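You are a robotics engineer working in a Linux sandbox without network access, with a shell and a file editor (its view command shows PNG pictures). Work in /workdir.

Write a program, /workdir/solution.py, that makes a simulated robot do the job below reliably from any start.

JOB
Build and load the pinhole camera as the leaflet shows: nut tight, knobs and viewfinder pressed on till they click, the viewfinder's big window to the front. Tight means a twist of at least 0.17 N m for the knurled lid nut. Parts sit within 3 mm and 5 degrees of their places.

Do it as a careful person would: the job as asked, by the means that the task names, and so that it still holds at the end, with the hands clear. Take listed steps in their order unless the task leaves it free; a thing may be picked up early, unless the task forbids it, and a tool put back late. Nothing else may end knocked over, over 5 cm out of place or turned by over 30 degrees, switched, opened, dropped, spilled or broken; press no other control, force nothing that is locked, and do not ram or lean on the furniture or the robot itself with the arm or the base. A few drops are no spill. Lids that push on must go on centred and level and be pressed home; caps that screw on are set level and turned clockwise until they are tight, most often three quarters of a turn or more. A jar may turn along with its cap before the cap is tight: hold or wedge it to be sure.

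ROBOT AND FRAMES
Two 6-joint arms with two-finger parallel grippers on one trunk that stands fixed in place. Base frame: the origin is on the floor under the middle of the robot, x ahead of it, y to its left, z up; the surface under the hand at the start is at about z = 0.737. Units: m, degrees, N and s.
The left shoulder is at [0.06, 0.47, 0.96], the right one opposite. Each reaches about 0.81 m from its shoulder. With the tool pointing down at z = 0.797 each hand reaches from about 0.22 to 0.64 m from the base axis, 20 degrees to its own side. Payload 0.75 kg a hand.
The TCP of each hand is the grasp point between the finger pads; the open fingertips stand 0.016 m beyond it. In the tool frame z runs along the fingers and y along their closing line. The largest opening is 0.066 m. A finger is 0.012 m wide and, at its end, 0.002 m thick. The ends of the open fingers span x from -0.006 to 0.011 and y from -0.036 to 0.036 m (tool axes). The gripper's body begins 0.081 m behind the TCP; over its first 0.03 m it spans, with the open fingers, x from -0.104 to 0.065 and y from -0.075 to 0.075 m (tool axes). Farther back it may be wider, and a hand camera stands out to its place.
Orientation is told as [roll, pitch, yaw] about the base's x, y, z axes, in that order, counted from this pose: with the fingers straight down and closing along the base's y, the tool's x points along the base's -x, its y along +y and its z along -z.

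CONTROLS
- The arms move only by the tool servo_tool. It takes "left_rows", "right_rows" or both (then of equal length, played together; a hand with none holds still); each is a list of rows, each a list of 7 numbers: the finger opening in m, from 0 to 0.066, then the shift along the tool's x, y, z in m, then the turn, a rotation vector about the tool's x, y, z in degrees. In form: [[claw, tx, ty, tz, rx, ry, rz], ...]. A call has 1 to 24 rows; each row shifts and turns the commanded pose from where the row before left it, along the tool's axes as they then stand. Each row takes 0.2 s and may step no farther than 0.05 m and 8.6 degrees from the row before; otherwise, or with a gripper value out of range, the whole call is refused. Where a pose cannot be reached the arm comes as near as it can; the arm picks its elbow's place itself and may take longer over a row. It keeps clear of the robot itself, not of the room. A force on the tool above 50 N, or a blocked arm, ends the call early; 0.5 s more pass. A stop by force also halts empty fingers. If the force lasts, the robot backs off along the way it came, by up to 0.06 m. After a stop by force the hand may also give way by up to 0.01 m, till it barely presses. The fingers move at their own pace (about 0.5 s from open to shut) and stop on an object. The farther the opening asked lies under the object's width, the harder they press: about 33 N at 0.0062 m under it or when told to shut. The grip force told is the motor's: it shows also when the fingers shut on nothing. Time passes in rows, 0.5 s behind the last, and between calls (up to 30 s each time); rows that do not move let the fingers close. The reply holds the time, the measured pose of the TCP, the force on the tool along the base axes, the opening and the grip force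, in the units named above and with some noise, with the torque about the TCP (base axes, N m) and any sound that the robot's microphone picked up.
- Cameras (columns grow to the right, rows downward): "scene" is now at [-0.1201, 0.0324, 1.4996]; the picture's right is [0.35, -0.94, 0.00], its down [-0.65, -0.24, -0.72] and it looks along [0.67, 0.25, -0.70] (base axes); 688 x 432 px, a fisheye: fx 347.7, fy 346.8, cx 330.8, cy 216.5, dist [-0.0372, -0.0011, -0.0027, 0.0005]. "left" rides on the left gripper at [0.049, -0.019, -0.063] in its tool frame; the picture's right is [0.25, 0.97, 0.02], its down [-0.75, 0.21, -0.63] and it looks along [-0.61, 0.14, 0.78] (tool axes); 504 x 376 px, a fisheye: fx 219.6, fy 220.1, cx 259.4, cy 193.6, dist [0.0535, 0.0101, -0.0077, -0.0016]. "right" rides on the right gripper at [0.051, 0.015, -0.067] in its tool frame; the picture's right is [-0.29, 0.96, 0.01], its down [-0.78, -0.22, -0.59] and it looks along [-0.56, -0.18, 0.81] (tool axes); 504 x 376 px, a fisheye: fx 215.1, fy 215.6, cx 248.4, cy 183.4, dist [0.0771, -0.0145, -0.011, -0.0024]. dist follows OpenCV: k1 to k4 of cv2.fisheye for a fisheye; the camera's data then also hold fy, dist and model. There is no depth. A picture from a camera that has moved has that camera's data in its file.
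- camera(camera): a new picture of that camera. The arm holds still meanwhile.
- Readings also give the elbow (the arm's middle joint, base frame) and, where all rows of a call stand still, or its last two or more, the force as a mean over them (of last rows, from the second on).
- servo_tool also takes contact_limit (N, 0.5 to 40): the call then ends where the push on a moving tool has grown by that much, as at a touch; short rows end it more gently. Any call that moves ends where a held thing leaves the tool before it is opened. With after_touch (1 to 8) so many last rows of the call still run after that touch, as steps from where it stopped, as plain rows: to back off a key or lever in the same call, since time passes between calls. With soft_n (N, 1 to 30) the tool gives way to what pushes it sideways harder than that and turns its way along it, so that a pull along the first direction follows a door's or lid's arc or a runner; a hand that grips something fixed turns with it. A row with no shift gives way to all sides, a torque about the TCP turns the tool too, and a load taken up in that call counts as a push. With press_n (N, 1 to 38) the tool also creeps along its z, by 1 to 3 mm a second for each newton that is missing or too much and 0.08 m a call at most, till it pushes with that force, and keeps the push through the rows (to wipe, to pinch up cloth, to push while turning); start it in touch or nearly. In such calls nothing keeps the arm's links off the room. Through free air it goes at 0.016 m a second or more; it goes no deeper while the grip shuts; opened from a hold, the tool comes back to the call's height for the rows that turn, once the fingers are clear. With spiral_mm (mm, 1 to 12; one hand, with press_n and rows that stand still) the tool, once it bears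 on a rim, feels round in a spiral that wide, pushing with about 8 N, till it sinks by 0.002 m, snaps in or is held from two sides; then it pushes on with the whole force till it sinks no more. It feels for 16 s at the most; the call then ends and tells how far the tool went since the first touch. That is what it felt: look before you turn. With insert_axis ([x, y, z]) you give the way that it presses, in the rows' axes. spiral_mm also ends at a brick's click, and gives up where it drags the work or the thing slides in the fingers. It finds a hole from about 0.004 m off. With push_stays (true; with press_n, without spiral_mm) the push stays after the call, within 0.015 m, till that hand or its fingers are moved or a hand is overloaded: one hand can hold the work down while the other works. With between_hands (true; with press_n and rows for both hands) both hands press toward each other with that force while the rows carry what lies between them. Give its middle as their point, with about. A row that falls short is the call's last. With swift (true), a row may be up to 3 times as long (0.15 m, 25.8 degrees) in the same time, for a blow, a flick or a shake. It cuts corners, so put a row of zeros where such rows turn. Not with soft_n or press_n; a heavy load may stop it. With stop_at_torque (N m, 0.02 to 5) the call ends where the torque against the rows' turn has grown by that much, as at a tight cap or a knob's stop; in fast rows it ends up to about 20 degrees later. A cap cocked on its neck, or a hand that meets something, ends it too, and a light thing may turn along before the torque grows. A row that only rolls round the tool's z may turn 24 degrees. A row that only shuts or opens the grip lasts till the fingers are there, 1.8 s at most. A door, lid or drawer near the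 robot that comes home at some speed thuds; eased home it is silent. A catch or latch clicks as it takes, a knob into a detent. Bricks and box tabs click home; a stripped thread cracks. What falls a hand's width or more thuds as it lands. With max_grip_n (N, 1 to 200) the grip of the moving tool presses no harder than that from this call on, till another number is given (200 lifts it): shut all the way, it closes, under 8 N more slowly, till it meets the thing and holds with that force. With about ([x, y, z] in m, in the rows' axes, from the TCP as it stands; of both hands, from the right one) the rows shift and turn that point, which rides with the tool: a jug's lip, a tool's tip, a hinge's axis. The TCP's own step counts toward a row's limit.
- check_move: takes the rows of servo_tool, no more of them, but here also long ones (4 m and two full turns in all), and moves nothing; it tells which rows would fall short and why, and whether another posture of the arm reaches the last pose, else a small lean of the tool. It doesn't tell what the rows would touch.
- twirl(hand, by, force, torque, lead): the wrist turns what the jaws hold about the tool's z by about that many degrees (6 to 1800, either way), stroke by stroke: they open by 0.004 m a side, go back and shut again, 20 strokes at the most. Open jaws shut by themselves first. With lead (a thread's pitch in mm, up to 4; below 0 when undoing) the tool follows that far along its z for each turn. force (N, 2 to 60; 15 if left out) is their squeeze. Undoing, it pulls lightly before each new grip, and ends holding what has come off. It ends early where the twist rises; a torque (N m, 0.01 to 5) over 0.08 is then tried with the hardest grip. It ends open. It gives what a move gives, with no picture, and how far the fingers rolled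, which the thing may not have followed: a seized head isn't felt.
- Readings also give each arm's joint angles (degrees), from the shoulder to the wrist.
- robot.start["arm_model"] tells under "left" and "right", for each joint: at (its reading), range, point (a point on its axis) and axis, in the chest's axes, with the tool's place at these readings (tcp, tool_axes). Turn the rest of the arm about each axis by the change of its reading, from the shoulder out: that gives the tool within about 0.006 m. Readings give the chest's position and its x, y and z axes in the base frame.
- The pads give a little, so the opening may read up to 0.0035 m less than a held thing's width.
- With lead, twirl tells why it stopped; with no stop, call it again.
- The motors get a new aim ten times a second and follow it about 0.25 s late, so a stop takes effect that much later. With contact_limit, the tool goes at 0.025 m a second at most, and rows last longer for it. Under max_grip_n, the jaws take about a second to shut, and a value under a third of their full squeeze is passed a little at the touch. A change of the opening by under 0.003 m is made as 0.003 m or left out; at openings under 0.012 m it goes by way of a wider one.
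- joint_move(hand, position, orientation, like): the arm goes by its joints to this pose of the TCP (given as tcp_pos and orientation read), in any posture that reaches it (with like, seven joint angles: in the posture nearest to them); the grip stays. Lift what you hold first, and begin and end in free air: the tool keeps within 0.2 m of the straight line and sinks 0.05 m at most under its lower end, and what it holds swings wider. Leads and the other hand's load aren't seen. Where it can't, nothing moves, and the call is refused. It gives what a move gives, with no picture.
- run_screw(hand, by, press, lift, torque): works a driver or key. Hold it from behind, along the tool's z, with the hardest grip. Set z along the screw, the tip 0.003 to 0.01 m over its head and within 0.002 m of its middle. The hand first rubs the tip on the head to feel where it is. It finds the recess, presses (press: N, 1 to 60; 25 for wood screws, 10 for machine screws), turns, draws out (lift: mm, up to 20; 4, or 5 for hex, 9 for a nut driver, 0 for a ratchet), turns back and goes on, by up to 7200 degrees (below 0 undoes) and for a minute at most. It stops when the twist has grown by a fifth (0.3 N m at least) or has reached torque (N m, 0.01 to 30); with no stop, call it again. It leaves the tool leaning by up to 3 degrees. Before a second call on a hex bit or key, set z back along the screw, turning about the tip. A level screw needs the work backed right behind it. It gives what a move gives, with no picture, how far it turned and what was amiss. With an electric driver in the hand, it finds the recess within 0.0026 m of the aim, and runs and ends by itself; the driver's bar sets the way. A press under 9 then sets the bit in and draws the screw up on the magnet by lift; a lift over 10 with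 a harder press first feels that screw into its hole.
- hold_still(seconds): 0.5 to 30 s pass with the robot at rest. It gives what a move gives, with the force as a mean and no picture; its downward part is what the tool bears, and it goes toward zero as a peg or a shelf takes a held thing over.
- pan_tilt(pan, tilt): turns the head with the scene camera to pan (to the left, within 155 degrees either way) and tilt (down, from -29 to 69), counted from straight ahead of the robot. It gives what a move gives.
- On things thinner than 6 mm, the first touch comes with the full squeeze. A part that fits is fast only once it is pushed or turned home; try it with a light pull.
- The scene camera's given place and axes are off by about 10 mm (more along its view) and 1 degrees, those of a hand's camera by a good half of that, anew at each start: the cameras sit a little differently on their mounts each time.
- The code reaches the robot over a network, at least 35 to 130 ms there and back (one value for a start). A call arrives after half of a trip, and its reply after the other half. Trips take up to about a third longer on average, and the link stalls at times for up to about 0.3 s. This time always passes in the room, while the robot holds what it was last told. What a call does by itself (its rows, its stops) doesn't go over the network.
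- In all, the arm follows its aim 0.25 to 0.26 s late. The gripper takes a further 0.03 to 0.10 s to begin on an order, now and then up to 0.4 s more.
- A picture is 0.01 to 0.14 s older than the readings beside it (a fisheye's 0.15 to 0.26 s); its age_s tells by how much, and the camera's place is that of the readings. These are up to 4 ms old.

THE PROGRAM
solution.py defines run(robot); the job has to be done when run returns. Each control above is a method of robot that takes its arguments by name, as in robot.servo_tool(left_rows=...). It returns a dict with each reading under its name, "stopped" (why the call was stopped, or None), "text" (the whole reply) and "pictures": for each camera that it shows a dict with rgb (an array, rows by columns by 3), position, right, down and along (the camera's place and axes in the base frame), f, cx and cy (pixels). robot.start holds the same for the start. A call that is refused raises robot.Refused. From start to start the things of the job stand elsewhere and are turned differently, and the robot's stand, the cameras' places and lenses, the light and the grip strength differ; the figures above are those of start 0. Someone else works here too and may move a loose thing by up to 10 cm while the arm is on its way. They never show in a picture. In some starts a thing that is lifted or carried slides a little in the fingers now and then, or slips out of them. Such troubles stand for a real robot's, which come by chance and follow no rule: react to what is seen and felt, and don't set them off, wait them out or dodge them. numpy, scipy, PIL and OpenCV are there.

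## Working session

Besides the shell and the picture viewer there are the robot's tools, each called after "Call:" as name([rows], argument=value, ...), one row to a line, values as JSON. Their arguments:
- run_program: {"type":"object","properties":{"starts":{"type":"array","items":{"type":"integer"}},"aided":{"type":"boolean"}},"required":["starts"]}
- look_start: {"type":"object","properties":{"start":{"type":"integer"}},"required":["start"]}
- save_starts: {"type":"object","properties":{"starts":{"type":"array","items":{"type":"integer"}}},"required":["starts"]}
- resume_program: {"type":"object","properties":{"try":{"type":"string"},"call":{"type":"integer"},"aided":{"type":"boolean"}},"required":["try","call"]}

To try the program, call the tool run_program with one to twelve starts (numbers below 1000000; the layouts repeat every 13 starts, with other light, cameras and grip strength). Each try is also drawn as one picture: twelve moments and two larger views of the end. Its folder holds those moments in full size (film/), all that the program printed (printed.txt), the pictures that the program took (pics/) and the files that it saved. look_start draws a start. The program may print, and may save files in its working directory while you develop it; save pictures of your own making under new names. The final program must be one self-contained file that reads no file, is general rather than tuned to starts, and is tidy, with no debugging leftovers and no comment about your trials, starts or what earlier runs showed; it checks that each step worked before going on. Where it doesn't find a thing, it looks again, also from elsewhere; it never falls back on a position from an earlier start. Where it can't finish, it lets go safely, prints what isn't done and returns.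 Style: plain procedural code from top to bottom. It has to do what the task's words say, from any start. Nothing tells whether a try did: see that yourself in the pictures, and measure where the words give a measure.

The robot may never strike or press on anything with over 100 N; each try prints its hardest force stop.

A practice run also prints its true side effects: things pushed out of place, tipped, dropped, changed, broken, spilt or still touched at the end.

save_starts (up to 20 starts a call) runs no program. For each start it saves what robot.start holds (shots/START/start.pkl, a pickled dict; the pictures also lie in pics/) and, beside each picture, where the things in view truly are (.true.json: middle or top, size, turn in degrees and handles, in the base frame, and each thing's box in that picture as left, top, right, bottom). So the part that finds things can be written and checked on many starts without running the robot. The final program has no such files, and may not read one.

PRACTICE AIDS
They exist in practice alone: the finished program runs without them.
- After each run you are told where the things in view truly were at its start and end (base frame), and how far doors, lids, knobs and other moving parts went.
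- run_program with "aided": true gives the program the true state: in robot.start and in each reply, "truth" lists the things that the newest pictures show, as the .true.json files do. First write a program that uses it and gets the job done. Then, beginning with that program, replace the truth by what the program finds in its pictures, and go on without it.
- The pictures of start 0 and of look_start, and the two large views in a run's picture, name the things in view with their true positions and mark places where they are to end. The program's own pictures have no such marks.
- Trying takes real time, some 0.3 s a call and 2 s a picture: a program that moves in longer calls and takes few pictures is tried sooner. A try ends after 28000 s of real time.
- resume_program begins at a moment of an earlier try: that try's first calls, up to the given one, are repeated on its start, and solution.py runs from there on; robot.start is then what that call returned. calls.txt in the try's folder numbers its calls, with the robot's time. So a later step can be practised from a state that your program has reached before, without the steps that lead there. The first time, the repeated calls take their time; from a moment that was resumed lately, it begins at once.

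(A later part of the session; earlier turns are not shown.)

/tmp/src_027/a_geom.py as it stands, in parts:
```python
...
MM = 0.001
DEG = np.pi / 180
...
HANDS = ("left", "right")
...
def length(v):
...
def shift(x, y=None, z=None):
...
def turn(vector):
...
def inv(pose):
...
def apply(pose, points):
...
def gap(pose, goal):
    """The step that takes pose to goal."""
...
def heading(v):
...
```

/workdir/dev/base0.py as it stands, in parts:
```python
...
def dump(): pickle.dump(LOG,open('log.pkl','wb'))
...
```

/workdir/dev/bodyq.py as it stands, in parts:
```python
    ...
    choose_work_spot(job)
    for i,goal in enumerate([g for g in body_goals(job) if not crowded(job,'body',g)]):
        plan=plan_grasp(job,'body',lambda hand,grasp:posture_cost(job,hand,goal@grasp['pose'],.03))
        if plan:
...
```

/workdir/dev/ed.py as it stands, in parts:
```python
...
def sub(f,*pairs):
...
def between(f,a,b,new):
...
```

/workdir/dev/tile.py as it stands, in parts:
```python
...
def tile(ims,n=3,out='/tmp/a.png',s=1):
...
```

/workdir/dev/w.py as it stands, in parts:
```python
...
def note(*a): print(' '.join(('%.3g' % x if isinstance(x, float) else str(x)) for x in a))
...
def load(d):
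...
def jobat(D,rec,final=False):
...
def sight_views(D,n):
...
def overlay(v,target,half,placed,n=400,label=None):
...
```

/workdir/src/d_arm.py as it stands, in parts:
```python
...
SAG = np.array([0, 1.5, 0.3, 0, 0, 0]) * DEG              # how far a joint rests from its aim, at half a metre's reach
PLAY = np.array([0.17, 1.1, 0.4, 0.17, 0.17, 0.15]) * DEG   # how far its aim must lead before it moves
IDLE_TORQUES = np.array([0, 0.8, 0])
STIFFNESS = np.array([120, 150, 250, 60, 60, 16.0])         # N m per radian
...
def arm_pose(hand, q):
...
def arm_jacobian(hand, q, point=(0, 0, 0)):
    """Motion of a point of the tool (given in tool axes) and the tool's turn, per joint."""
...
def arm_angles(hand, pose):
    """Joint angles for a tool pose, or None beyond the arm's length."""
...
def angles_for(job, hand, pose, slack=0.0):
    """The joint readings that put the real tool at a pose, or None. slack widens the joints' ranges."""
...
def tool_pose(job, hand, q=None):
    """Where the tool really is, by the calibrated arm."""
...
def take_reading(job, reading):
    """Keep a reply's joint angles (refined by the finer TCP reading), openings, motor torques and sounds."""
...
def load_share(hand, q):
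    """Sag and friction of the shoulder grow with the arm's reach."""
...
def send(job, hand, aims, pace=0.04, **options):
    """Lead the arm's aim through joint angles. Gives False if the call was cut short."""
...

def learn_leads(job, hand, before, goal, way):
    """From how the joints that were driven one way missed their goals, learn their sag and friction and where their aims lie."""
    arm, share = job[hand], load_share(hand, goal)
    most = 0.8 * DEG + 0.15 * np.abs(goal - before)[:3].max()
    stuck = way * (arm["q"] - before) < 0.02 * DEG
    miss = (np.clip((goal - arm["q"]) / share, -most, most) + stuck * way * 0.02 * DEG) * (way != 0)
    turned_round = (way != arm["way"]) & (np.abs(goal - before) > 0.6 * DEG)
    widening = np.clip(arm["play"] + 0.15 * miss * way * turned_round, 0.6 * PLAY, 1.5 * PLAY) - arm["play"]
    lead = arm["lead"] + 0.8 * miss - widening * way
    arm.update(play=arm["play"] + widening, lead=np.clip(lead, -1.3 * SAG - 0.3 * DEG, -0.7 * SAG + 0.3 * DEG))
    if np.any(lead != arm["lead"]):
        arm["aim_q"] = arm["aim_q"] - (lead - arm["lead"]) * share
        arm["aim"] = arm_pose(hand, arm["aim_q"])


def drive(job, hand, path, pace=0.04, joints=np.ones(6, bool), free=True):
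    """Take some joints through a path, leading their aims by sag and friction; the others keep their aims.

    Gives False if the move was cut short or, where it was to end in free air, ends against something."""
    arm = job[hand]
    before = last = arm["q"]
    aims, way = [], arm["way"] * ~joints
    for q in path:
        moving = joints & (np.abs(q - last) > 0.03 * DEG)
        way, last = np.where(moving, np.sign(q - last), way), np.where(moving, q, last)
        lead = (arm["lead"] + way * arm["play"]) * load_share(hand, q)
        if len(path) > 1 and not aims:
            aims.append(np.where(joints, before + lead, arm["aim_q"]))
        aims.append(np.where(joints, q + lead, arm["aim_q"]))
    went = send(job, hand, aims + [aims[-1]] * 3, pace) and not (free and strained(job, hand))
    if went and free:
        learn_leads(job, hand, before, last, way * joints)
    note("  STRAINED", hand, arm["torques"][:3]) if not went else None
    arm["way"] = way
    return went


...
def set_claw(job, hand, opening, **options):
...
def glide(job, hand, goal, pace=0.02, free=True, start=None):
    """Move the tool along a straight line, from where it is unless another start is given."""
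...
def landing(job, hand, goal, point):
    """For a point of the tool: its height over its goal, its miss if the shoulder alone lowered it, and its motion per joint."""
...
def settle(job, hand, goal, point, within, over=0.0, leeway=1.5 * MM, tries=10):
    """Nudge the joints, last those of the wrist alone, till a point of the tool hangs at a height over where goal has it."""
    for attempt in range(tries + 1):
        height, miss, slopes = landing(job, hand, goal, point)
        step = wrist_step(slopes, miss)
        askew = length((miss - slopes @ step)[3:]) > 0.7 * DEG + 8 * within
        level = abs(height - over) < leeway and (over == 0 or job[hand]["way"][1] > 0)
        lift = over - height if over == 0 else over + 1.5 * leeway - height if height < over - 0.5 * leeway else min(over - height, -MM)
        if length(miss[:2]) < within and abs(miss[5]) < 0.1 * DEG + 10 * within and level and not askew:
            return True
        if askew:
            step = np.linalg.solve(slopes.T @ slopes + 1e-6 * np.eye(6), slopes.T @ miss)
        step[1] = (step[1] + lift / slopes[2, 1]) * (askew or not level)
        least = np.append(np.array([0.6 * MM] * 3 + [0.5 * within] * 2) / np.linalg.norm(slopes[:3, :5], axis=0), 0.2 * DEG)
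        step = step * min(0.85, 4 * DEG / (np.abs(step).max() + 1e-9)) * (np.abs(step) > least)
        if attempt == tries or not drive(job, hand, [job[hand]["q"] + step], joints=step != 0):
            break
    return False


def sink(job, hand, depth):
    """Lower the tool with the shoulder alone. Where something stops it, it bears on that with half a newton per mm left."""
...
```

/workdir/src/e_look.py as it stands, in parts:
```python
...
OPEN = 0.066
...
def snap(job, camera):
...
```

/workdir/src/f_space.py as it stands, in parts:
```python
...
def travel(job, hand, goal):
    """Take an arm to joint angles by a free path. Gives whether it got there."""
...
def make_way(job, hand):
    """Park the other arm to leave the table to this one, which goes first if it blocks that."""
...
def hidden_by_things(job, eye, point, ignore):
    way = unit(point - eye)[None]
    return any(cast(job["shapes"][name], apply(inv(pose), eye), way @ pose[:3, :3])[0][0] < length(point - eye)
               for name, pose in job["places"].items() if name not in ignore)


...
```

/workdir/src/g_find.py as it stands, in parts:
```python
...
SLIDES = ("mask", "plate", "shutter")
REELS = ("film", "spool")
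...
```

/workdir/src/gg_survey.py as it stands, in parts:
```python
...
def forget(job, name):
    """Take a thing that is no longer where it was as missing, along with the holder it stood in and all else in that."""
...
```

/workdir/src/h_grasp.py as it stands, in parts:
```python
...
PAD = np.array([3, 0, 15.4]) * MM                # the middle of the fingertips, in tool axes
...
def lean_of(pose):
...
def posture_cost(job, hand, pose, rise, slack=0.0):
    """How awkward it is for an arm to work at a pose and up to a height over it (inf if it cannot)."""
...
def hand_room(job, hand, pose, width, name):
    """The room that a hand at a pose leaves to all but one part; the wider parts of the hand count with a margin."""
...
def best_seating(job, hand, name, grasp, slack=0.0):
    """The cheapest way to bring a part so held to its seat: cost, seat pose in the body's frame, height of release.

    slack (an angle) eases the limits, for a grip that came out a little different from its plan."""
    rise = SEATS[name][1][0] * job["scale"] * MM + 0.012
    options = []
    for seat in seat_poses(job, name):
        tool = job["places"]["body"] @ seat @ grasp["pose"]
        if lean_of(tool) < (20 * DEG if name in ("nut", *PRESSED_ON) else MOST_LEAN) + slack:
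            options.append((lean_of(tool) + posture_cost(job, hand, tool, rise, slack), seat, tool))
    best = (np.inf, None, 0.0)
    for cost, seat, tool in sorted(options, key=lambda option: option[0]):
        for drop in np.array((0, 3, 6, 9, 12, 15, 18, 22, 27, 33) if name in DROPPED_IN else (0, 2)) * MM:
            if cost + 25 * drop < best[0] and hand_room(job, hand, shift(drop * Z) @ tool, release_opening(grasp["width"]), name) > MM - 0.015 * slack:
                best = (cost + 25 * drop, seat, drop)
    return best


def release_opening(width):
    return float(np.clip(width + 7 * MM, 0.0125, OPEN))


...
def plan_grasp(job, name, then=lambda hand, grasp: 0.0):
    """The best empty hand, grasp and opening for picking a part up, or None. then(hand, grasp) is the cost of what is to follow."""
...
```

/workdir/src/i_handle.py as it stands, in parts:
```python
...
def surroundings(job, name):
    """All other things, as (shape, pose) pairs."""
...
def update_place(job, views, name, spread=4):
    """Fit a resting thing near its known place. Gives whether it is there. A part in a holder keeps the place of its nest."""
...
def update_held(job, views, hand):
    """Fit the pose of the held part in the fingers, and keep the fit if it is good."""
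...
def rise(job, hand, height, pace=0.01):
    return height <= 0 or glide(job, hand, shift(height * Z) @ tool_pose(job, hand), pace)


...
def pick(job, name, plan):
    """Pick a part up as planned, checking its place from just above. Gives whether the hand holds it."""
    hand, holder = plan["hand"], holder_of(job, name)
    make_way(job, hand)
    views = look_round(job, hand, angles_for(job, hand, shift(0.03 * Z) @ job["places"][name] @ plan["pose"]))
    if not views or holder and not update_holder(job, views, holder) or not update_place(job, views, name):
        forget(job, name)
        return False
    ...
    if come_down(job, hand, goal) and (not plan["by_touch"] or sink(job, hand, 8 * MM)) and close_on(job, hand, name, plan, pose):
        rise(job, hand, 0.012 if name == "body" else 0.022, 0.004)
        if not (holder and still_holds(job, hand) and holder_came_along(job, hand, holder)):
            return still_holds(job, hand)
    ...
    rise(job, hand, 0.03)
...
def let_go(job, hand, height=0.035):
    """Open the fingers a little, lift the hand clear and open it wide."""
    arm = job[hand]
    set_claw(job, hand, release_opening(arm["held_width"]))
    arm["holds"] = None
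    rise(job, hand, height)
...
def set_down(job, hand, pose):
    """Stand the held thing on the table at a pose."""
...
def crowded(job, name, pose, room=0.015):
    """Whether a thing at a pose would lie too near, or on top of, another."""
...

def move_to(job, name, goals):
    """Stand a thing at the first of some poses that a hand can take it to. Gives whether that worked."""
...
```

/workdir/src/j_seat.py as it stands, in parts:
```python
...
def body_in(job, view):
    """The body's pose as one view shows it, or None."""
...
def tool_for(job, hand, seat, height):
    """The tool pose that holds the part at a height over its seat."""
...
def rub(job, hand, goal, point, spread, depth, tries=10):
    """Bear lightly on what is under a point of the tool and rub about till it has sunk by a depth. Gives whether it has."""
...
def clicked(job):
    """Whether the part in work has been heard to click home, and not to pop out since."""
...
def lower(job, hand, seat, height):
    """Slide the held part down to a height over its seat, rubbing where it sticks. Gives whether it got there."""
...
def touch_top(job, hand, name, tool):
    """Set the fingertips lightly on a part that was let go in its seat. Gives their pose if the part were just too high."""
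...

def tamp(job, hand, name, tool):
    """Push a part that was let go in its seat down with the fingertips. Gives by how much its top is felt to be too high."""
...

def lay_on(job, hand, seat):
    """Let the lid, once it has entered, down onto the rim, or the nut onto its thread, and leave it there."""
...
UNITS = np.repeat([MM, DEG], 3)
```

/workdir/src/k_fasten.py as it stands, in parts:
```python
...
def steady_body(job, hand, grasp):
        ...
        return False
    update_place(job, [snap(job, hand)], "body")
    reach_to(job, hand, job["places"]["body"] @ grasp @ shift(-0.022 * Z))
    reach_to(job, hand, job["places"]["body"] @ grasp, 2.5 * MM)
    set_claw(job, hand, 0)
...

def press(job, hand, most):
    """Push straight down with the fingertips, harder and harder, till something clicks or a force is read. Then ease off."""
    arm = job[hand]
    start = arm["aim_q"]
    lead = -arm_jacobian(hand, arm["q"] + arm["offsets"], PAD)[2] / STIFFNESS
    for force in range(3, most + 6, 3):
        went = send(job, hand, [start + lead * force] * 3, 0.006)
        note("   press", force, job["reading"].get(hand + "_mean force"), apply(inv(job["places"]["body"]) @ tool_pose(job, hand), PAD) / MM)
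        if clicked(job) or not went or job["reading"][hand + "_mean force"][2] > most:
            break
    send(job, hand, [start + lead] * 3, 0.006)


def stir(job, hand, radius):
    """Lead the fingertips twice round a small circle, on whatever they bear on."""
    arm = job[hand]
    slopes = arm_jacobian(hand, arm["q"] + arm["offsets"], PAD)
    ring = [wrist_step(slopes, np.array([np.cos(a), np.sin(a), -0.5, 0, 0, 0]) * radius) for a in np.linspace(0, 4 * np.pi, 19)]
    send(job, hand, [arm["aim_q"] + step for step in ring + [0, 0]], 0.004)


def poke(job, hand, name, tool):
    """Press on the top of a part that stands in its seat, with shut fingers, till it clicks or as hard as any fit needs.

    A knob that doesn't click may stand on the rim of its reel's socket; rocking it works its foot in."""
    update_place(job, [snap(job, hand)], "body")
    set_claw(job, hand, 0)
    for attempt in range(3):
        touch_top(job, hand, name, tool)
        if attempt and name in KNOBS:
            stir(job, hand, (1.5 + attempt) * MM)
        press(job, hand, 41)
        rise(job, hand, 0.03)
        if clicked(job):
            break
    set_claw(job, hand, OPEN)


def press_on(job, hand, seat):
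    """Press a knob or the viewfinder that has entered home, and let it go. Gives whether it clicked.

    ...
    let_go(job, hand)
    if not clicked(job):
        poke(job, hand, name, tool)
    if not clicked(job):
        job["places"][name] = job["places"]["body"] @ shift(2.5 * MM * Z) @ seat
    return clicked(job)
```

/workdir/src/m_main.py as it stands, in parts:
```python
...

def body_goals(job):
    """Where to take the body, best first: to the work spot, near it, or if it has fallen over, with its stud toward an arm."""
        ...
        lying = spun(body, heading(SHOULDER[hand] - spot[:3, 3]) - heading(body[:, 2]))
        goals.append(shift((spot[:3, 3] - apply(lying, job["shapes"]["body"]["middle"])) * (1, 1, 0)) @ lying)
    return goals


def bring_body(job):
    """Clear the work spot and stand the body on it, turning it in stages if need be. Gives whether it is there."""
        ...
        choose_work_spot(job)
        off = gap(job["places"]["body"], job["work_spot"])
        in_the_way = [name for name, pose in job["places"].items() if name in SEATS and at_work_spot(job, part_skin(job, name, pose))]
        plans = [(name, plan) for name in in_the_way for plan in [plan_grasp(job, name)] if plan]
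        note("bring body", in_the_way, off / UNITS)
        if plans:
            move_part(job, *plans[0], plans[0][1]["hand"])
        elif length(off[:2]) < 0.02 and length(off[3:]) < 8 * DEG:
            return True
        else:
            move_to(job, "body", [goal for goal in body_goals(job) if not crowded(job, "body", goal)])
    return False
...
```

```bash
cd /workdir && cat > dev/leadtest.py <<'E'
exec(open('/workdir/dev/w.py').read())
if not os.path.exists('/tmp/seqs.pkl'):
  S=[]
  for d in sorted(glob.glob('/workdir/runs/031_start*')):
    D=pickle.load(open(d+'/dev.pkl','rb'));job=jobat(D,D['views'][-1]);V={v['n']:v['job'] for v in D['views']}
    for h in HANDS:
        seq=[];aim=None;claw=.066
        for k,nm,kw,r in D['calls']:
            if k in V and 'aim' in V[k][h]:
                aim=V[k][h]['aim'];a0=V[k][h]['aim_q'];q0=V[k][h]['q'];seq.append(('sync',V[k][h]['lead'],V[k][h]['play'],a0,V[k][h]['holds']))
            if nm=='servo_tool' and h+'_rows' in kw and aim is not None:
                if r['stopped'] or 'left_joint angles' not in r: aim=None;continue
                take_reading(job,r);q=job[h]['q'].copy();qs=[]
                for row in kw[h+'_rows']: aim=aim@shift(np.array(row[1:4]))@turn(np.array(row[4:])*DEG);qs.append(arm_angles(h,aim))
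                if any(x is None for x in qs): aim=None;continue
                c=kw[h+'_rows'][0][0]
                seq.append(('call',k,a0,np.array(qs),q0,q,job[h]['torques'][:3].copy(),load_share(h,q),arm_jacobian(h,q,PAD)[2],c!=claw));claw=c;a0,q0=qs[-1],q
        S.append(seq)
  pickle.dump(S,open('/tmp/seqs.pkl','wb'))
S=pickle.load(open('/tmp/seqs.pkl','rb'))
# torque of moving joints
T=[]
for seq in S:
    for s in seq:
        if s[0]=='call' and s[1]>200:
            _,k,a0,qs,q0,q,t,sh,J,g=s
            if len(qs)<=16 and not g: T.append((*((q-q0)[1:3]/DEG),*t[1:],sh[1],*((qs[-1]-a0)[1:3]/DEG)))
T=np.array(T)
for j in(0,1):
  for sg in(1,-1):
    for lo,hi in((0,.8),(.8,1),(1,1.1),(1.1,2)):
        m=(sg*T[:,j]>.2)&(sg*T[:,5+j]>.2)&(T[:,4]>lo)&(T[:,4]<=hi)
        if m.sum()>5: print(j,sg,lo,m.sum(),np.percentile(T[m,2+j],(10,50,90)),T[m,4].mean())
# prediction test on first call after a sync
for gain in (1,.6,.4,.25,0):
  R=[]
  for seq in S:
    e=-SAG[1:3];bel=None;la=None
    for s in seq:
        if s[0]=='sync':
            bel=s[1:3]
            if la is not None and np.abs(s[3]-la).max()<3*DEG: e=e+(s[3]-la)[1:3]/lsh*(gain>0)
            la=s[3];continue
        _,k,a0,qs,q0,q,t,sh,J,g=s
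        if bel and k>200 and len(qs)<=16 and not g and np.all(np.abs(q-q0)[1:3]>.2*DEG) and np.all(np.abs(q-q0)<8*DEG) and np.all(np.abs(t[1:]-IDLE_TORQUES[1:])<(4.5,3)):
            w=np.sign(t[1:]-IDLE_TORQUES[1:])*-1
            real=(qs[-1]-q)[1:3]
            R.append([(real-(bel[0]+np.r_[0,w,0,0,0]*bel[1])[1:3]*sh[1:3])@J[1:3],(real-(e+w*np.array([1.15,.43])*DEG)*sh[1:3])@J[1:3]])
        bel=None;la=qs[-1];lsh=sh[1:3]
        if not g: e=e+gain*((((qs[-1]-q)[:3]+(t-IDLE_TORQUES)/STIFFNESS[:3])/sh[:3])[1:]-e)
  R=np.abs(R)/MM;print(gain,len(R),np.percentile(R,(50,90,99),axis=0).T)
E
python3 dev/leadtest.py
```

```text
0 1 0 274 [-2.09 -1.71 -1.32] 0.6558470427107576
0 1 0.8 334 [-2.71 -2.31 -1.9 ] 0.9158393847529104
0 1 1 717 [-3.43 -2.42 -1.81] 1.0620421263042295
0 1 1.1 381 [-3.36 -2.54 -1.88] 1.1556676030755382
0 -1 0 144 [1.43 1.76 3.01] 0.42872577445333593
0 -1 0.8 151 [3.34 4.1  4.61] 0.922524737299406
0 -1 1 485 [3.74 4.2  4.66] 1.0629854205567135
0 -1 1.1 233 [3.95 4.37 5.01] 1.153750996446312
1 1 0 209 [-2.28 -2.   -1.45] 0.515633265414624
1 1 0.8 163 [-2.23 -1.85 -0.98] 0.9175835808854809
1 1 1 275 [-2.22 -1.68 -0.88] 1.0620624440265658
1 1 1.1 158 [-2.11 -1.51 -0.23] 1.1551929860676822
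1 -1 0 203 [1.63 2.16 2.76] 0.6284825244284797
1 -1 0.8 178 [1.52 2.18 2.79] 0.9090680103110036
1 -1 1 244 [1.31 2.38 2.88] 1.0556168561619967
1 -1 1.1 136 [0.22 1.97 2.83] 1.1526552829524015
1 162 [[1.37 4.61 9.62]
 [1.11 3.17 7.33]]
0.6 162 [[1.37 4.61 9.62]
 [1.03 3.26 6.41]]
0.4 162 [[1.37 4.61 9.62]
 [0.94 3.05 5.18]]
0.25 162 [[1.37 4.61 9.62]
 [0.92 2.75 5.14]]
0 162 [[1.37 4.61 9.62]
 [1.3  3.71 6.63]]
```

```bash
cd /workdir && cat > dev/leadtest2.py <<'E'
exec(open('/workdir/dev/w.py').read())
S=pickle.load(open('/tmp/seqs.pkl','rb'))
def ev(gm,gt_idle,gt_driven,gp=.15):
  R=[]
  for seq in S:
    lead=-SAG[1:3].copy();play=PLAY[1:3].copy();way=np.zeros(2);la=None
    for s in seq:
        if s[0]=='sync':
            if la is not None and np.abs(s[3]-la).max()<3*DEG: lead=lead+(s[3]-la)[1:3]/lsh
            la=s[3];continue
        _,k,a0,qs,q0,q,t,sh,J,g=s;la=qs[-1];lsh=sh[1:3]
        if g: continue
        d=np.diff(np.vstack([a0,qs]),axis=0)[:,1:3];drv=np.abs(d).sum(0)>.12*DEG
        w=np.array([np.sign(d[np.abs(d[:,j])>.04*DEG,j][-1]) if drv[j] and (np.abs(d[:,j])>.04*DEG).any() else 0 for j in(0,1)])
        real=(qs[-1]-q)[1:3]/lsh;free=np.all(np.abs(t[1:]-IDLE_TORQUES[1:])<(4.1*max(lsh[0],1),3))
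        miss=(real-lead-w*play)*(w!=0);felt=real+((t-IDLE_TORQUES)/STIFFNESS[:3])[1:]/lsh
        if free and k>200 and w[0] and len(qs)<=16 and np.all(np.abs(q-q0)<8*DEG):
            R.append(((miss*lsh-(q-q0)[1:3]*(w==0))@J[1:3]/MM,w[0]!=way[0],w[1]!=0))
        if free:
            wid=np.clip(play+gp*miss*w*(w!=way)*(np.abs(q-q0)[1:3]>.6*DEG),.6*PLAY[1:3],1.5*PLAY[1:3])-play
            play=play+wid;lead=lead+gm*miss-wid*w
        lead=lead+np.where(free&(w!=0),gt_driven,gt_idle)*(felt-lead);way=np.where(w!=0,w,way)
  R=np.array(R);print(gm,gt_idle,gt_driven,gp,[(int(m.sum()),np.percentile(np.abs(R[m,0]),(50,90,99)).round(1).tolist()) for m in((R[:,1]==0)&(R[:,2]==0),(R[:,1]==1)&(R[:,2]==0),R[:,2]==1)])
for a in((.8,0,0),(.8,.3,0),(.5,.3,0),(.5,.3,.3),(.3,.2,.2),(.3,.1,.1),(.2,.2,.2),(0,.3,.3),(0,.15,.15),(.3,0,0),(.2,.2,.2,.05)): ev(*a)
E
python3 dev/leadtest2.py
```

```text
0.8 0 0 0.15 [(479, [1.3, 3.5, 11.5]), (797, [1.5, 5.6, 23.8]), (1254, [1.3, 6.6, 21.2])]
0.8 0.3 0 0.15 [(479, [1.2, 3.1, 5.7]), (797, [1.4, 4.9, 24.7]), (1254, [1.3, 6.8, 20.1])]
0.5 0.3 0 0.15 [(479, [1.2, 2.9, 5.4]), (797, [1.4, 4.7, 24.6]), (1254, [1.3, 6.3, 15.8])]
0.5 0.3 0.3 0.15 [(479, [1.2, 3.0, 4.7]), (797, [1.3, 4.5, 24.8]), (1254, [1.3, 6.0, 14.3])]
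0.3 0.2 0.2 0.15 [(479, [1.2, 3.1, 5.0]), (797, [1.3, 4.6, 24.3]), (1254, [1.3, 5.5, 14.8])]
0.3 0.1 0.1 0.15 [(479, [1.2, 3.2, 5.7]), (797, [1.4, 4.8, 24.6]), (1254, [1.3, 5.0, 15.3])]
0.2 0.2 0.2 0.15 [(479, [1.2, 3.2, 5.3]), (797, [1.4, 4.6, 24.9]), (1254, [1.3, 5.2, 15.1])]
0 0.3 0.3 0.15 [(479, [1.3, 3.3, 6.4]), (797, [1.4, 4.6, 25.2]), (1254, [1.5, 5.9, 15.2])]
0 0.15 0.15 0.15 [(479, [1.3, 3.5, 6.7]), (797, [1.6, 5.2, 25.1]), (1254, [1.4, 5.6, 16.2])]
0.3 0 0 0.15 [(479, [1.3, 3.5, 6.3]), (797, [1.6, 5.3, 24.0]), (1254, [1.3, 5.5, 16.0])]
0.2 0.2 0.2 0.05 [(479, [1.2, 2.9, 5.1]), (797, [1.4, 4.3, 24.9]), (1254, [1.2, 5.2, 15.3])]
```

```bash
cd /workdir && cp -r src /tmp/src_031 && python3 - <<'E'
exec(open('dev/ed.py').read())
sub('src/f_space.py','[0][0] < length(point - eye)\n','[0][0] < length(point - eye) - 0.012\n')
between('src/d_arm.py','def learn_leads','def drive','''def learn_leads(job, hand, before, goal, way):
    """Learn the joints' sag and friction and where their aims lie: by their misses if driven freely one way, else by their torques."""
    arm, share = job[hand], load_share(hand, goal)
    most = 0.8 * DEG + 0.15 * np.abs(goal - before)[:3].max()
    stuck = way * (arm["q"] - before) < 0.02 * DEG
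    miss = (np.clip((goal - arm["q"]) / share, -most, most) + stuck * way * 0.02 * DEG) * (way != 0)
    turned_round = (way != arm["way"]) & (np.abs(goal - before) > 0.6 * DEG)
    widening = np.clip(arm["play"] + 0.15 * miss * way * turned_round, 0.6 * PLAY, 1.5 * PLAY) - arm["play"]
    felt = (arm["aim_q"] - arm["q"] + np.append(arm["torques"][:3] - IDLE_TORQUES, 0 * X) / STIFFNESS) / share
    by_torque = (way == 0) & (SAG > 0) & (arm["holds"] != "body")
    lead = arm["lead"] + np.where(SAG > 0, 0.6, 0.8) * miss - widening * way + 0.3 * by_torque * (felt - arm["lead"])
    arm.update(play=arm["play"] + widening, lead=np.clip(lead, -1.3 * SAG - 0.3 * DEG, -0.7 * SAG + 0.3 * DEG))
    if np.any(lead != arm["lead"]):
        arm["aim_q"] = arm["aim_q"] - (lead - arm["lead"]) * share
        arm["aim"] = arm_pose(hand, arm["aim_q"])


''')
sub('src/d_arm.py','''    if went and free:
        learn_leads(job, hand, before, last, way * joints)
''','''    if went:
        learn_leads(job, hand, before, last, way * joints * free)
''','''till a point of the tool hangs at a height over where goal has it."""
    for attempt in range(tries + 1):
''','''till a point of the tool hangs at a height over where goal has it.

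    The joints move in jerks, so the later tries make do with less."""
    for attempt, ease in enumerate(np.maximum(np.linspace(0.5, 2, tries + 1), 1)):
''','level = abs(height - over) < leeway and','level = abs(height - over) < min(ease * leeway, leeway + MM) and',
'if length(miss[:2]) < within and abs(miss[5]) < 0.1 * DEG + 10 * within and','if length(miss[:2]) < ease * within and abs(miss[5]) < 0.1 * DEG + 10 * ease * within and')
sub('src/i_handle.py','''    return height <= 0 or glide(job, hand, shift(height * Z) @ tool_pose(job, hand), pace)
''','''    """Lift the tool straight up, in a second move if the first falls short. Gives whether nothing held it back."""
    goal = shift(height * Z) @ tool_pose(job, hand)
    return height <= 0 or glide(job, hand, goal, pace) and ((goal - tool_pose(job, hand))[2, 3] < 6 * MM or glide(job, hand, goal, pace))
''','''        rise(job, hand, 0.012 if name == "body" else 0.022, 0.004)
''','''        rise(job, hand, 0.022 * (name != "body"), 0.004)
''','''    """Open the fingers a little, lift the hand clear and open it wide."""
    arm = job[hand]
    set_claw(job, hand, release_opening(arm["held_width"]))
''','''    """Open the fingers a little, higher up if something is in their way, then lift the hand clear and open it wide."""
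    arm = job[hand]
    for tries_left in (2, 1, 0):
        set_claw(job, hand, release_opening(arm["held_width"]))
        if arm["width"] > arm["grip_width"] + 3 * MM or not tries_left:
            break
        set_claw(job, hand, 0)
        sink(job, hand, -4 * MM)
''')
between('src/i_handle.py','def move_to',None,'''def carrying_cost(job, hand, grasp, goal, bend):
    """How awkward it is to take the body to a goal in some grasp; inf if it would be lifted with the elbow bent less than an angle."""
    q = angles_for(job, hand, job["places"]["body"] @ grasp["pose"])
    return posture_cost(job, hand, goal @ grasp["pose"], 0.03) if q[2] > bend else np.inf


def move_body(job, goals):
    """Stand the body at the first of some poses that a hand can take it to. A stretched arm is weak, so it is the last choice."""
    for bend, goal in [(bend * DEG, goal) for bend in (58, 50, 0) for goal in goals]:
        plan = plan_grasp(job, "body", lambda hand, grasp: carrying_cost(job, hand, grasp, goal, bend))
        if plan:
            note("move to", goal[:2, 3] / MM, heading(goal[:, 0]) / DEG, bend / DEG, (plan["hand"], round(float(plan["cost"]), 2), round(lean_of(job["places"]["body"] @ plan["pose"]) / DEG)))
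            hand = plan["hand"]
            if pick(job, "body", plan):
                update_held(job, [snap(job, hand)], hand)
                if set_down(job, hand, goal) and not update_place(job, [snap(job, hand)], "body", 8):
                    forget(job, "body")
            break
''')
sub('src/m_main.py','move_to(job, "body", [goal','move_body(job, [goal')
sub('src/h_grasp.py','''    return float(np.clip(width + 7 * MM, 0.0125, OPEN))''','''    return max(width + 7 * MM, 0.0125) if width < OPEN - 11 * MM else OPEN''',
'''            if cost + 25 * drop < best[0] and hand_room(job, hand, shift(drop * Z) @ tool, release_opening(grasp["width"]), name) > MM - 0.015 * slack:
''','''            lowest = shift((drop - 3 * MM * (name in REELS)) * Z) @ tool
            if cost + 25 * drop < best[0] and hand_room(job, hand, lowest, release_opening(grasp["width"]), name) > MM - 0.015 * slack:
''')
E
grep -n "heave\|rise(job" src/*.py | cut -c1-150; python3 dev/qs.py 031_57 left 82 104; ./n 031_57 82 106
```

```text
src/f_space.py:159:def heave(job, hand, shoulder):
src/f_space.py:172:            if not ((stairs <= 0 or heave(job, hand, q[1])) and drive(job, hand, [q], 0.012)):
src/gg_survey.py:232:        rise(job, hand, max(0.0, job["table"] + 0.12 - tool_pose(job, hand)[2, 3]))
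src/i_handle.py:90:def rise(job, hand, height, pace=0.01):
src/i_handle.py:149:        rise(job, hand, 0.022 * (name != "body"), 0.004)
src/i_handle.py:155:    rise(job, hand, 0.03)
src/i_handle.py:170:    rise(job, hand, height)
src/i_handle.py:227:        rise(job, hand, 0.02)
src/i_handle.py:274:            rise(job, hand, 0.04)
src/j_seat.py:101:        if length(off[:2]) < 0.015 and not rise(job, hand, entries[0] + 0.012 - off[2]) and name == "nut":
src/j_seat.py:164:        rise(job, hand, 0.035)
src/k_fasten.py:163:        rise(job, hand, 0.03)
src/k_fasten.py:202:        rise(job, hand, 0.03)
82 cmd [ 0.01 -3.01 -0.09 -0.01  0.04  0.01] got [ 0.07 -0.39  0.06 -0.16  0.27  0.19] t [-0.5  4.4  1.8]
83 cmd [ 0.  0.  0. -0. -0.  0.] got [ 0.02 -0.31  0.1   0.32 -0.27 -0.02] t [ 0.1  2.1 -1. ]
84 cmd [ 0. -0.  0.  0. -0. -0.] got [0. 0. 0. 0. 0. 0.] t [ 0.3  1.2 -2.4]
85 cmd [-0.11 -1.22 -1.12  0.04  2.02  0.42] got [ 0.   -0.56 -0.58 -0.13  1.85  0.07] t [0.1 6.4 3.2]
87 cmd [ 0.02 -6.77 -2.92 -0.44  9.89  0.68] got [-0.04 -7.42 -1.72 -0.46  8.99  0.75] t [-0.2  6.3  3.2]
88 cmd [-0.04  1.35  0.46  0.11 -0.24 -0.07] got [ 0.02  0.02 -0.32 -0.01  0.43  0.03] t [0.  2.2 2.8]
89 cmd [ 0.01  4.1   1.3   0.35 -3.67 -0.48] got [ 0.01  3.    0.8   0.39 -3.57 -0.58] t [-0.1 -1.6 -0.3]
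90 cmd [ 0.04 -9.77 -3.58 -0.54 10.35  0.77] got [-0.06 -7.46 -2.38 -0.21  9.58  0.48] t [-0.1  6.   3.2]
91 cmd [-0.06  1.32  0.36  0.13 -0.23 -0.14] got [ 0.    0.01 -0.01  0.1   0.   -0.03] t [0.2 2.7 1.2]
92 cmd [ 0.26  3.93  2.15 -0.27 -4.55  0.16] got [ 0.04  2.63  1.45 -0.42 -4.04 -0.04] t [-0.4 -1.8 -0.9]
93 cmd [-0.19 -9.95 -3.77 -0.26 10.85  0.52] got [-0.05 -7.92 -1.78 -0.46  9.59  1.09] t [-0.5  6.1  2.6]
94 cmd [-0.06  1.18  0.68  0.08 -0.37  0.  ] got [-0.    0.02 -0.04  0.    0.09 -0.07] t [0.1 2.4 1.5]
95 cmd [  4.93   4.1   16.48  15.78  -8.11 -39.36] got [  4.88   2.56  16.1   15.53  -7.93 -39.1 ] t [-0.3 -1.8 -1.4]
96 cmd [-0.14 -9.77 -3.72 -1.62 10.11  3.47] got [-0.05 -7.17 -2.77 -1.1   9.73  2.75] t [0.2 5.8 3. ]
97 cmd [-0.04  1.29  0.44  0.2  -0.18 -0.27] got [-0.01 -0.03  0.02 -0.28 -0.13  0.12] t [-0.   2.6  0.2]
98 cmd [  4.83   3.57  17.17  16.13  -7.95 -41.24] got [  4.8    2.29  16.49  15.51  -7.72 -40.67] t [-0.4 -1.5 -1.4]
99 cmd [-0.47  2.81  2.05  1.98 -3.88 -3.32] got [-0.19  2.76  2.13  2.07 -3.83 -3.61] t [ 0.2 -1.5 -1.4]
100 cmd [ 0.47  1.48  0.85  0.82 -1.94 -1.34] got [ 0.21  1.35  1.07  0.79 -2.23 -1.16] t [-0.4 -1.6 -1.4]
101 cmd [-0.01  0.35  0.02  0.01 -0.34 -0.33] got [ 0.    0.31  0.09  0.25 -0.29 -0.41] t [-0.4 -1.6 -1.5]
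102 cmd [-0.46  1.3   0.3   0.84 -1.04 -1.14] got [-0.16  0.94  0.22  0.94 -1.   -1.5 ] t [-0.3 -3.9 -2.7]
103 cmd [ 0.  0. -0. -0.  0.  0.] got [-0.    0.03 -0.06 -0.33  0.06  0.14] t [-0.   0.1  1.4]
104 cmd [ 0.18 -5.99 -2.47 -2.24  4.4   3.45] got [-0.04 -3.28 -1.92 -1.38  4.18  2.86] t [0.3 4.2 2.4]
[ 49.99  36.31  78.42  34.6   58.77 -86.16]
82 down -0.425 [1 -0.6]
84 closed body 4.8 5.76 [1.6 1.2 2.7]
86 held body 0.764 230 [0 0.4 -1.1] [0.4 0.2 1.3]
106 place body 0.824 408 [0.3 -1 0.5] [-0.2 -0.1 0]
106 bring body [] [-0.8 1.6 -0.5 0.2 0.1 0]
```

```bash
cd /workdir && python3 - <<'E'
exec(open('dev/ed.py').read())
sub('src/i_handle.py','rise(job, hand, 0.022 * (name != "body"), 0.004)','rise(job, hand, 0.012 if name == "body" else 0.022, 0.004)')
between('src/j_seat.py','def tamp','def lay_on','''def press(job, hand, most):
    """Push straight down with the fingertips, harder and harder, till something clicks or a force is read. Then ease off."""
    arm = job[hand]
    start = arm["aim_q"]
    lead = -arm_jacobian(hand, arm["q"] + arm["offsets"], PAD)[2] / STIFFNESS
    for force in range(3, most + 6, 3):
        went = send(job, hand, [start + lead * force] * 3, 0.006)
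        note("   press", force, job["reading"].get(hand + "_mean force"), apply(inv(job["places"]["body"]) @ tool_pose(job, hand), PAD) / MM)
        if clicked(job) or not went or job["reading"][hand + "_mean force"][2] > most:
            break
    send(job, hand, [start + lead] * 3, 0.006)


def below_stud(job, hand):
    """How far the fingertips have to rise to be well clear of the body's stud."""
    return job["table"] + 0.09 * job["scale"] + 0.018 - apply(tool_pose(job, hand), PAD)[2]


def stays_over_body(job, hand):
    """Check the body's place from where a hand is. If it has gone, find it and return the hand over it. Gives whether it is there."""
    if update_place(job, [snap(job, hand)], "body"):
        return True
    over = inv(job["places"]["body"]) @ tool_pose(job, hand)
    forget(job, "body")
    back = bring_body(job) and make_way(job, hand) and travel(job, hand, angles_for(job, hand, job["places"]["body"] @ over, 5 * DEG))
    return back and update_place(job, [snap(job, hand)], "body")


def tamp(job, hand, name, tool):
    """Push a part that was let go in its seat down with the fingertips. Gives by how much its top is felt to be too high."""
    set_claw(job, hand, 0 if name in SLIDES else 0.014)
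    for leeway, force in ((0, 0), (MM, 0), (MM, 12)):
        goal = touch_top(job, hand, name, tool)
        if force:
            press(job, hand, force)
        if landing(job, hand, goal, PAD)[0] > leeway:
            rub(job, hand, goal, PAD, MM, -leeway, 6)
        proud = landing(job, hand, goal, PAD)[0] - leeway
        note("  tamp", proud / MM)
        rise(job, hand, max(0.02, below_stud(job, hand)))
        if proud <= 0:
            break
    set_claw(job, hand, OPEN)
    return proud


def drop_in(job, hand, seat, drop):
    """Lower a slide or a reel that has entered, let it go just over its seat and see that it is down."""
    arm, name = job[hand], job[hand]["holds"]
    if not lower(job, hand, seat, drop + 2 * MM):
        return False
    tool = tool_for(job, hand, seat, drop)
    if name in REELS:
        settle(job, hand, tool, apply(arm["held"], job["shapes"][name]["high"] * Z), 0.5 * MM, MM, 2 * MM)
    let_go(job, hand, max(0.02, below_stud(job, hand)))
    if not stays_over_body(job, hand) or name in job["places"]:
        return False
    proud = tamp(job, hand, name, tool)
    if proud > 0:
        job["places"][name] = job["places"]["body"] @ shift((proud + 4.5 * MM) * Z) @ seat
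    return proud <= 0


''')
between('src/k_fasten.py','def press(','def stir','')
sub('src/k_fasten.py','''    update_place(job, [snap(job, hand)], "body")
    set_claw(job, hand, 0)
    for attempt''','''    set_claw(job, hand, 0)
    for attempt''','''    if not clicked(job):
        poke(job, hand, name, tool)
    if not clicked(job):
        job["places"][name] = job["places"]["body"] @ shift(2.5 * MM * Z) @ seat
''','''    if not clicked(job) and stays_over_body(job, hand) and name not in job["places"]:
        poke(job, hand, name, tool)
        if not clicked(job):
            job["places"][name] = job["places"]["body"] @ shift(2.5 * MM * Z) @ seat
''')
sub('dev/bodyq.py',"for i,goal in enumerate([g for g in body_goals(job) if not crowded(job,'body',g)]):","for i,(bend,goal) in enumerate([(b*DEG,g) for b in (58,50,0) for g in body_goals(job) if not crowded(job,'body',g)]):","posture_cost(job,hand,goal@grasp['pose'],.03)","carrying_cost(job,hand,grasp,goal,bend)")
E
time python3 dev/bodyq.py 031
```

```text
2 031_start54 'right', 0.03, 0) [29. 90.] 0 -> (0, 'right', np.float64(0.06), 0, np.float64(6.0), array([30., 90.]), array([45., 62.]))
3 031_start55 'left', 0.87, 23) [55. 47.] 1 -> (0, 'left', np.float64(1.18), 30, np.float64(6.0), array([50., 58.]), array([58., 44.]))
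5 031_start44 'left', 0.94, 30) [54. 52.] 0 -> (24, 'left', np.float64(1.71), 30, np.float64(5.0), array([54., 52.]), array([40., 80.]))
5 031_start57 'left', 0.94, 30) [54. 52.] 0 -> (24, 'left', np.float64(1.77), 30, np.float64(5.0), array([55., 52.]), array([40., 80.]))
6 031_start58 'left', 0.11, 0) [43. 68.] 0 -> (0, 'left', np.float64(0.11), 0, np.float64(6.0), array([43., 68.]), array([45., 63.]))
7 031_start59 'right', 1.26, 38) [56. 49.] 9 -> (1, 'right', np.float64(1.89), 45, np.float64(6.0), array([54., 59.]), array([ 31., 103.]))
8 031_start60 'left', 0.71, 22) [56. 48.] 0 -> (0, 'left', np.float64(1.26), 30, np.float64(5.0), array([50., 61.]), array([37., 88.]))
9 031_start48 'left', 0.85, 22) [57. 43.] 0 -> (0, 'left', np.float64(2.38), 30, np.float64(5.0), array([50., 59.]), array([35., 88.]))
9 031_start61 'left', 0.86, 22) [56. 45.] 0 -> (0, 'left', np.float64(2.33), 30, np.float64(5.0), array([50., 59.]), array([35., 88.]))
10 031_start62 'left', 0.48, 15) [51. 51.] 0 -> (0, 'left', np.float64(0.71), 22, np.float64(6.0), array([46., 63.]), array([48., 60.]))
11 031_start63 'right', 0.09, 0) [ 12. 122.] 0 -> (0, 'right', np.float64(0.09), 0, np.float64(6.0), array([ 12., 122.]), array([45., 64.]))
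12 031_start64 'right', 0.05, 0) [49. 56.] 1 -> (0, 'right', np.float64(0.08), 0, np.float64(6.0), array([48., 58.]), array([46., 61.]))
real	0m35.335s
user	0m31.469s
sys	0m0.255s
```

```bash
cd /workdir && python3 - <<'E'
exec(open('dev/ed.py').read())
between('src/i_handle.py','def carrying_cost','def move_body','''def carrying_cost(job, hand, grasp, goal, bend):
    """How awkward it is to take the body to a goal in some grasp; inf if the elbow would be bent by less than about an angle."""
    start, end = (angles_for(job, hand, pose @ grasp["pose"]) for pose in (job["places"]["body"], goal))
    strong = end is not None and min(start[2], end[2] + 6 * DEG) > bend
    return posture_cost(job, hand, goal @ grasp["pose"], 0.03) if strong else np.inf


''')
sub('src/m_main.py','''        goals.append(shift((spot[:3, 3] - apply(lying, job["shapes"]["body"]["middle"])) * (1, 1, 0)) @ lying)
    return goals
''','''        goals.append(shift((spot[:3, 3] - apply(lying, job["shapes"]["body"]["middle"])) * (1, 1, 0)) @ lying)
    return [goal for goal in goals if not body_is_at(job, goal) and not crowded(job, "body", goal)]
''','''def body_goals(job):''','''def body_is_at(job, pose):
    off = gap(job["places"]["body"], pose)
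    return length(off[:2]) < 0.02 and length(off[3:]) < 8 * DEG


def body_goals(job):''','''        off = gap(job["places"]["body"], job["work_spot"])
''','','in_the_way, off / UNITS)','in_the_way, gap(job["places"]["body"], job["work_spot"]) / UNITS)',
'elif length(off[:2]) < 0.02 and length(off[3:]) < 8 * DEG:','elif body_is_at(job, job["work_spot"]):',
'move_body(job, [goal for goal in body_goals(job) if not crowded(job, "body", goal)])','move_body(job, body_goals(job))')
E
python3 dev/bodyq.py 031 | sed 's/np.float64//g;s/array//g'; python3 build.py dev; python3 dev/lint.py; ./n 031_64 560 712 'rub|hover|place' | head -40; python3 dev/lands.py 031 | tail -30
```

```text
2 031_start54 'right', 0.03, 0) [29. 90.] 0 -> (0, 'right', (0.06), 0, (6.0), ([30., 90.]), ([45., 62.]))
3 031_start55 'left', 0.87, 23) [55. 47.] 1 -> (0, 'left', (1.52), 45, (6.0), ([52., 61.]), ([55., 55.]))
5 031_start44 'left', 0.94, 30) [54. 52.] 0 -> (24, 'left', (1.71), 30, (5.0), ([54., 52.]), ([40., 80.]))
5 031_start57 'left', 0.94, 30) [54. 52.] 0 -> (24, 'left', (1.77), 30, (5.0), ([55., 52.]), ([40., 80.]))
6 031_start58 'left', 0.11, 0) [43. 68.] 0 -> (0, 'left', (0.11), 0, (6.0), ([43., 68.]), ([45., 63.]))
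7 031_start59 'right', 1.26, 38) [56. 49.] 9 -> (1, 'right', (1.89), 45, (6.0), ([54., 59.]), ([ 31., 103.]))
8 031_start60 'left', 0.71, 22) [56. 48.] 0 -> (0, 'left', (1.26), 30, (5.0), ([50., 61.]), ([37., 88.]))
9 031_start48 'left', 0.85, 22) [57. 43.] 0 -> (0, 'left', (2.38), 30, (5.0), ([50., 59.]), ([35., 88.]))
9 031_start61 'left', 0.86, 22) [56. 45.] 0 -> (0, 'left', (2.33), 30, (5.0), ([50., 59.]), ([35., 88.]))
10 031_start62 'left', 0.48, 15) [51. 51.] 0 -> (0, 'left', (0.71), 22, (6.0), ([46., 63.]), ([48., 60.]))
11 031_start63 'right', 0.09, 0) [ 12. 122.] 0 -> (0, 'right', (0.09), 0, (6.0), ([ 12., 122.]), ([45., 64.]))
12 031_start64 'right', 0.05, 0) [49. 56.] 1 -> (0, 'right', (0.08), 0, (6.0), ([48., 58.]), ([46., 61.]))
2756 lines
unused {'run', 'true_pose'} | long lines 8 | lines 2756
563 sight 2 0.814 [1.1 1 1.9 -0.5 -0.2 -0.1]
589 no path left
589 no path left
593 sight 2 0.606 [-3.4 7.3 1.7 -0.3 0.3 0.2]
593 entered [-2.9 -6.2 3.6 -0.8 -0.8 -1.4] 5.89
605 sight 2 0.798 [3 -6.9 -1.2 -0.1 -1 -0.3]
626 no path left
626 no path left
629 sight 2 0.745 [-1.9 6.1 0.2 -0.7 -0.6 0.2]
629 entered [-2.1 -5.8 3.4 -0.2 0.3 -0.2] 5.89
637 no path left
641 sight 2 0.88 [1.7 -6.5 -0.2 1.2 0.4 -0.2]
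662 no path left
662 no path left
665 sight 2 0.739 [0.3 5.7 1.4 -0.3 -0.6 1]
665 entered [-0.2 -5.3 3.7 -1 -0.6 -0.7] 5.89
677 sight 2 0.841 [-0.3 -5 -1.4 -0.2 0.5 -0.9]
705 sight 2 0.745 [-0.7 2.6 -1.5 -0.6 -1.9 -0.1]
705 entered [-0.5 -3.9 3.2 -0.7 1.4 1.8] 5.89
712 FITTED lid TRUE off [1 -0.3 0.9] yaw 0 tilt 0
712 fetch nut None
712 move nut right 1.54 37.6 right
mask 1:6 2:3 6:2 4:2 3:2 8:1 93:1
plate 1:6 2:2 3:1 4:1 8:1
shutter 12:6 11:2 13:1 911:1 912:1
film 1:8 2:2 3:1 31:1 333X:1
spool 1:9 333X:2 2:1
lid 12:6 11:4 21:1 33:1 14:1 22:1
nut 1:4 2:3 3:2 9:1 22X:1
knob 2:10 1:7 3:4 4:1 5:1
finder 2:5 1:4 4:1
```

```bash
cd /workdir && for s in 44 48 58; do ./n 031_$s 150 275 'rub|hover|place|body|holder' | grep -v "fetch\|closed\|down"| head -12; done; ./n 031_55 640 714 'rub|hover|place'; ./n 031_48 600 674 'rub|hover|place'; python3 - <<'E'
exec(open('/workdir/dev/w.py').read())
D=load('031_64');ims=[]
for n in (563,593):
    job,hand,views=sight_views(D,n);b=job['places']['body'];P=tool_pose(job,hand)@job[hand]['held']
    for v in views:
        B=body_in(job,v);print(v['n'],v['camera'],apply(inv(b),v['pose'][:3,3])/MM,None if B is None else gap(np.eye(4),inv(b)@B)/UNITS)
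        ims.append(overlay(v,apply(b,.06*Z),.1,[(job['shapes']['body'],b if B is None else B,surroundings(job,'body')),(job['shapes']['lid'],P,surroundings(job,'lid'))],400,str(v['n'])))
tile(ims,3)
E
```

```text
157 sight 2 0.809 [0.9 -0.7 0.5 0.1 0.3 -0.1]
188 sight 2 0.845 [-5.9 1.3 -0.8 -1.6 -6 -0.2]
188 entered [4.8 0.6 60.9 1.2 -5 -0.6] 63.3
201 sight 2 0.769 [-0.2 -1.4 0.2 1.4 0 0.2]
229 sight 2 0.778 [6.9 -2.6 -0.2 2.6 6.6 0.2]
229 entered [-5.5 -1.4 60.4 -2.3 6.8 0.7] 63.3
239 sight 2 0.856 [-0.1 0.3 -0.1 -0.6 0.1 -0.6]
255 sight 2 0.885 [-1.8 1.3 0 -0.8 -1.9 0.5]
255 entered [-0.6 0 54.6 0.8 -0.2 -0.6] 63.3
258 lower 46 [-0.3 0.3 44.8 -0.1 0.1 0.1] -2.78
259 lower 37.5 [0.5 0.7 36.3 0 -0.1 0.1] -2.65
260 lower 29 [0.4 0.7 28.8 -0.1 -0.1 0.1] -2.68
157 came along 0.815 233 0.7 15.7
157 seat mask left True 0.027
165 sight 2 0.718 [-1.1 0.9 1.4 0.1 -0.3 -0.3]
183 sight 2 0.721 [4.2 2 -0.5 -1.5 4.1 0.2]
183 entered [-4.3 -0.3 61.2 1.2 5.2 1.2] 63.5
193 sight 2 0.763 [0.3 -4.5 -0.1 3.9 -0.3 -0.7]
218 sight 2 0.684 [-4.5 -0.2 -0.5 -0.1 -4.2 0.2]
218 entered [3.9 0.3 61.8 0.2 -3.7 -1.3] 63.5
228 sight 2 0.718 [-0.2 1.8 0.6 -1.8 -0.2 0.1]
237 sight 2 0.809 [-0.5 1.1 0 -0.6 -0.1 0.1]
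237 entered [-0.8 0.5 55.3 0.4 0.7 -0.2] 63.5
240 lower 46.5 [1.4 1.6 50.7 0.2 -0.1 -0.3] 3.57
156 sight 2 0.799 [0.8 -0.1 1.9 -0.3 -0.9 0]
179 sight 2 0.774 [-6 -1.1 -0.8 1 -5.3 0.1]
179 entered [3.3 0.9 66 -0.6 -4.8 -0.6] 68.9
190 sight 2 0.742 [-0.6 -1.1 3.6 1 -0.4 0.5]
199 sight 2 0.765 [0.5 -0.5 0.7 0.4 0.5 0.1]
199 entered [0.4 -0.7 66.5 -0.8 0.8 -0.1] 68.9
213 sight 2 0.828 [0.1 0.2 -0.8 -0.3 -0.1 -0.1]
239 sight 2 0.759 [-0.2 -0.6 0.5 0.6 0 0.4]
239 entered [0.5 -0.1 63.7 0.1 0.5 0.8] 68.9
242 lower 55 [-1.2 0.4 56.2 -0.1 0.1 0] 4.26
243 lower 46.3 [-2.7 0.7 45.5 0.3 0.4 0.1] -2.72
244 lower 37.7 [-2.9 0.6 37 -0.2 0.3 0.2] -2.46
654 sight 2 0.744 [-2.3 2.8 -1.7 -1.2 2 -0.6]
654 entered [-2.1 -3.4 5.5 -0.7 -2.4 -0.3] 5.72
668 sight 2 0.884 [2.3 -3.3 0.5 1.2 -0.8 0.6]
707 sight 2 0.923 [0.5 0.7 0.3 -0.1 -0.2 -0.1]
707 entered [0.1 -0.6 0.8 -0.7 -0.1 0.2] 5.72
714 FITTED lid TRUE off [1.2 -0.2 0.9] yaw 0 tilt 0
714 fetch nut None
714 move nut right 1.71 22.6 right
602 down -0.311 [-0.8 -0.5]
604 closed lid 53.2 53.9 [0.7 1 -0.7]
605 seat lid right True 0
614 sight 2 0.896 [0.3 -0.2 -0.4 -1 -0.3 0]
641 sight 2 0.883 [-0.5 0.9 -2 0.3 2.1 0]
641 entered [0 -0.2 4.1 -0.5 -2.7 0.1] 5.49
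650 no path left
650 no path left
653 sight 2 0.817 [0.2 -0.5 0.9 0.1 -0.7 0.2]
667 sight 2 0.819 [-0.9 0.9 -0.5 -0.4 0.4 -0.4]
667 entered [-1.2 -0.3 1.3 -0.4 -0.5 0.4] 5.49
674 FITTED lid TRUE off [-0.1 -0.7 0.2] yaw 0 tilt 0
674 fetch nut ('right', 0.23, 0)
557 right [ 10.07 -22.5  176.47] None
560 left [-113.45 -163.03  194.25] [-1.39 -1.31 -2.28 -0.29  0.12  0.31]
563 left [-130.72  135.03  213.83] [ 0.87  1.18 -2.52  0.86 -0.18  0.32]
586 right [  8.06 -21.09 149.53] None
589 left [-124.64  156.61  197.7 ] [ 0.9  -2.67 -9.8   0.25 -0.27  2.5 ]
593 left [-169.96 -131.71  141.84] [-2.3  -0.05  0.05 -0.02  0.02  1.01]
```

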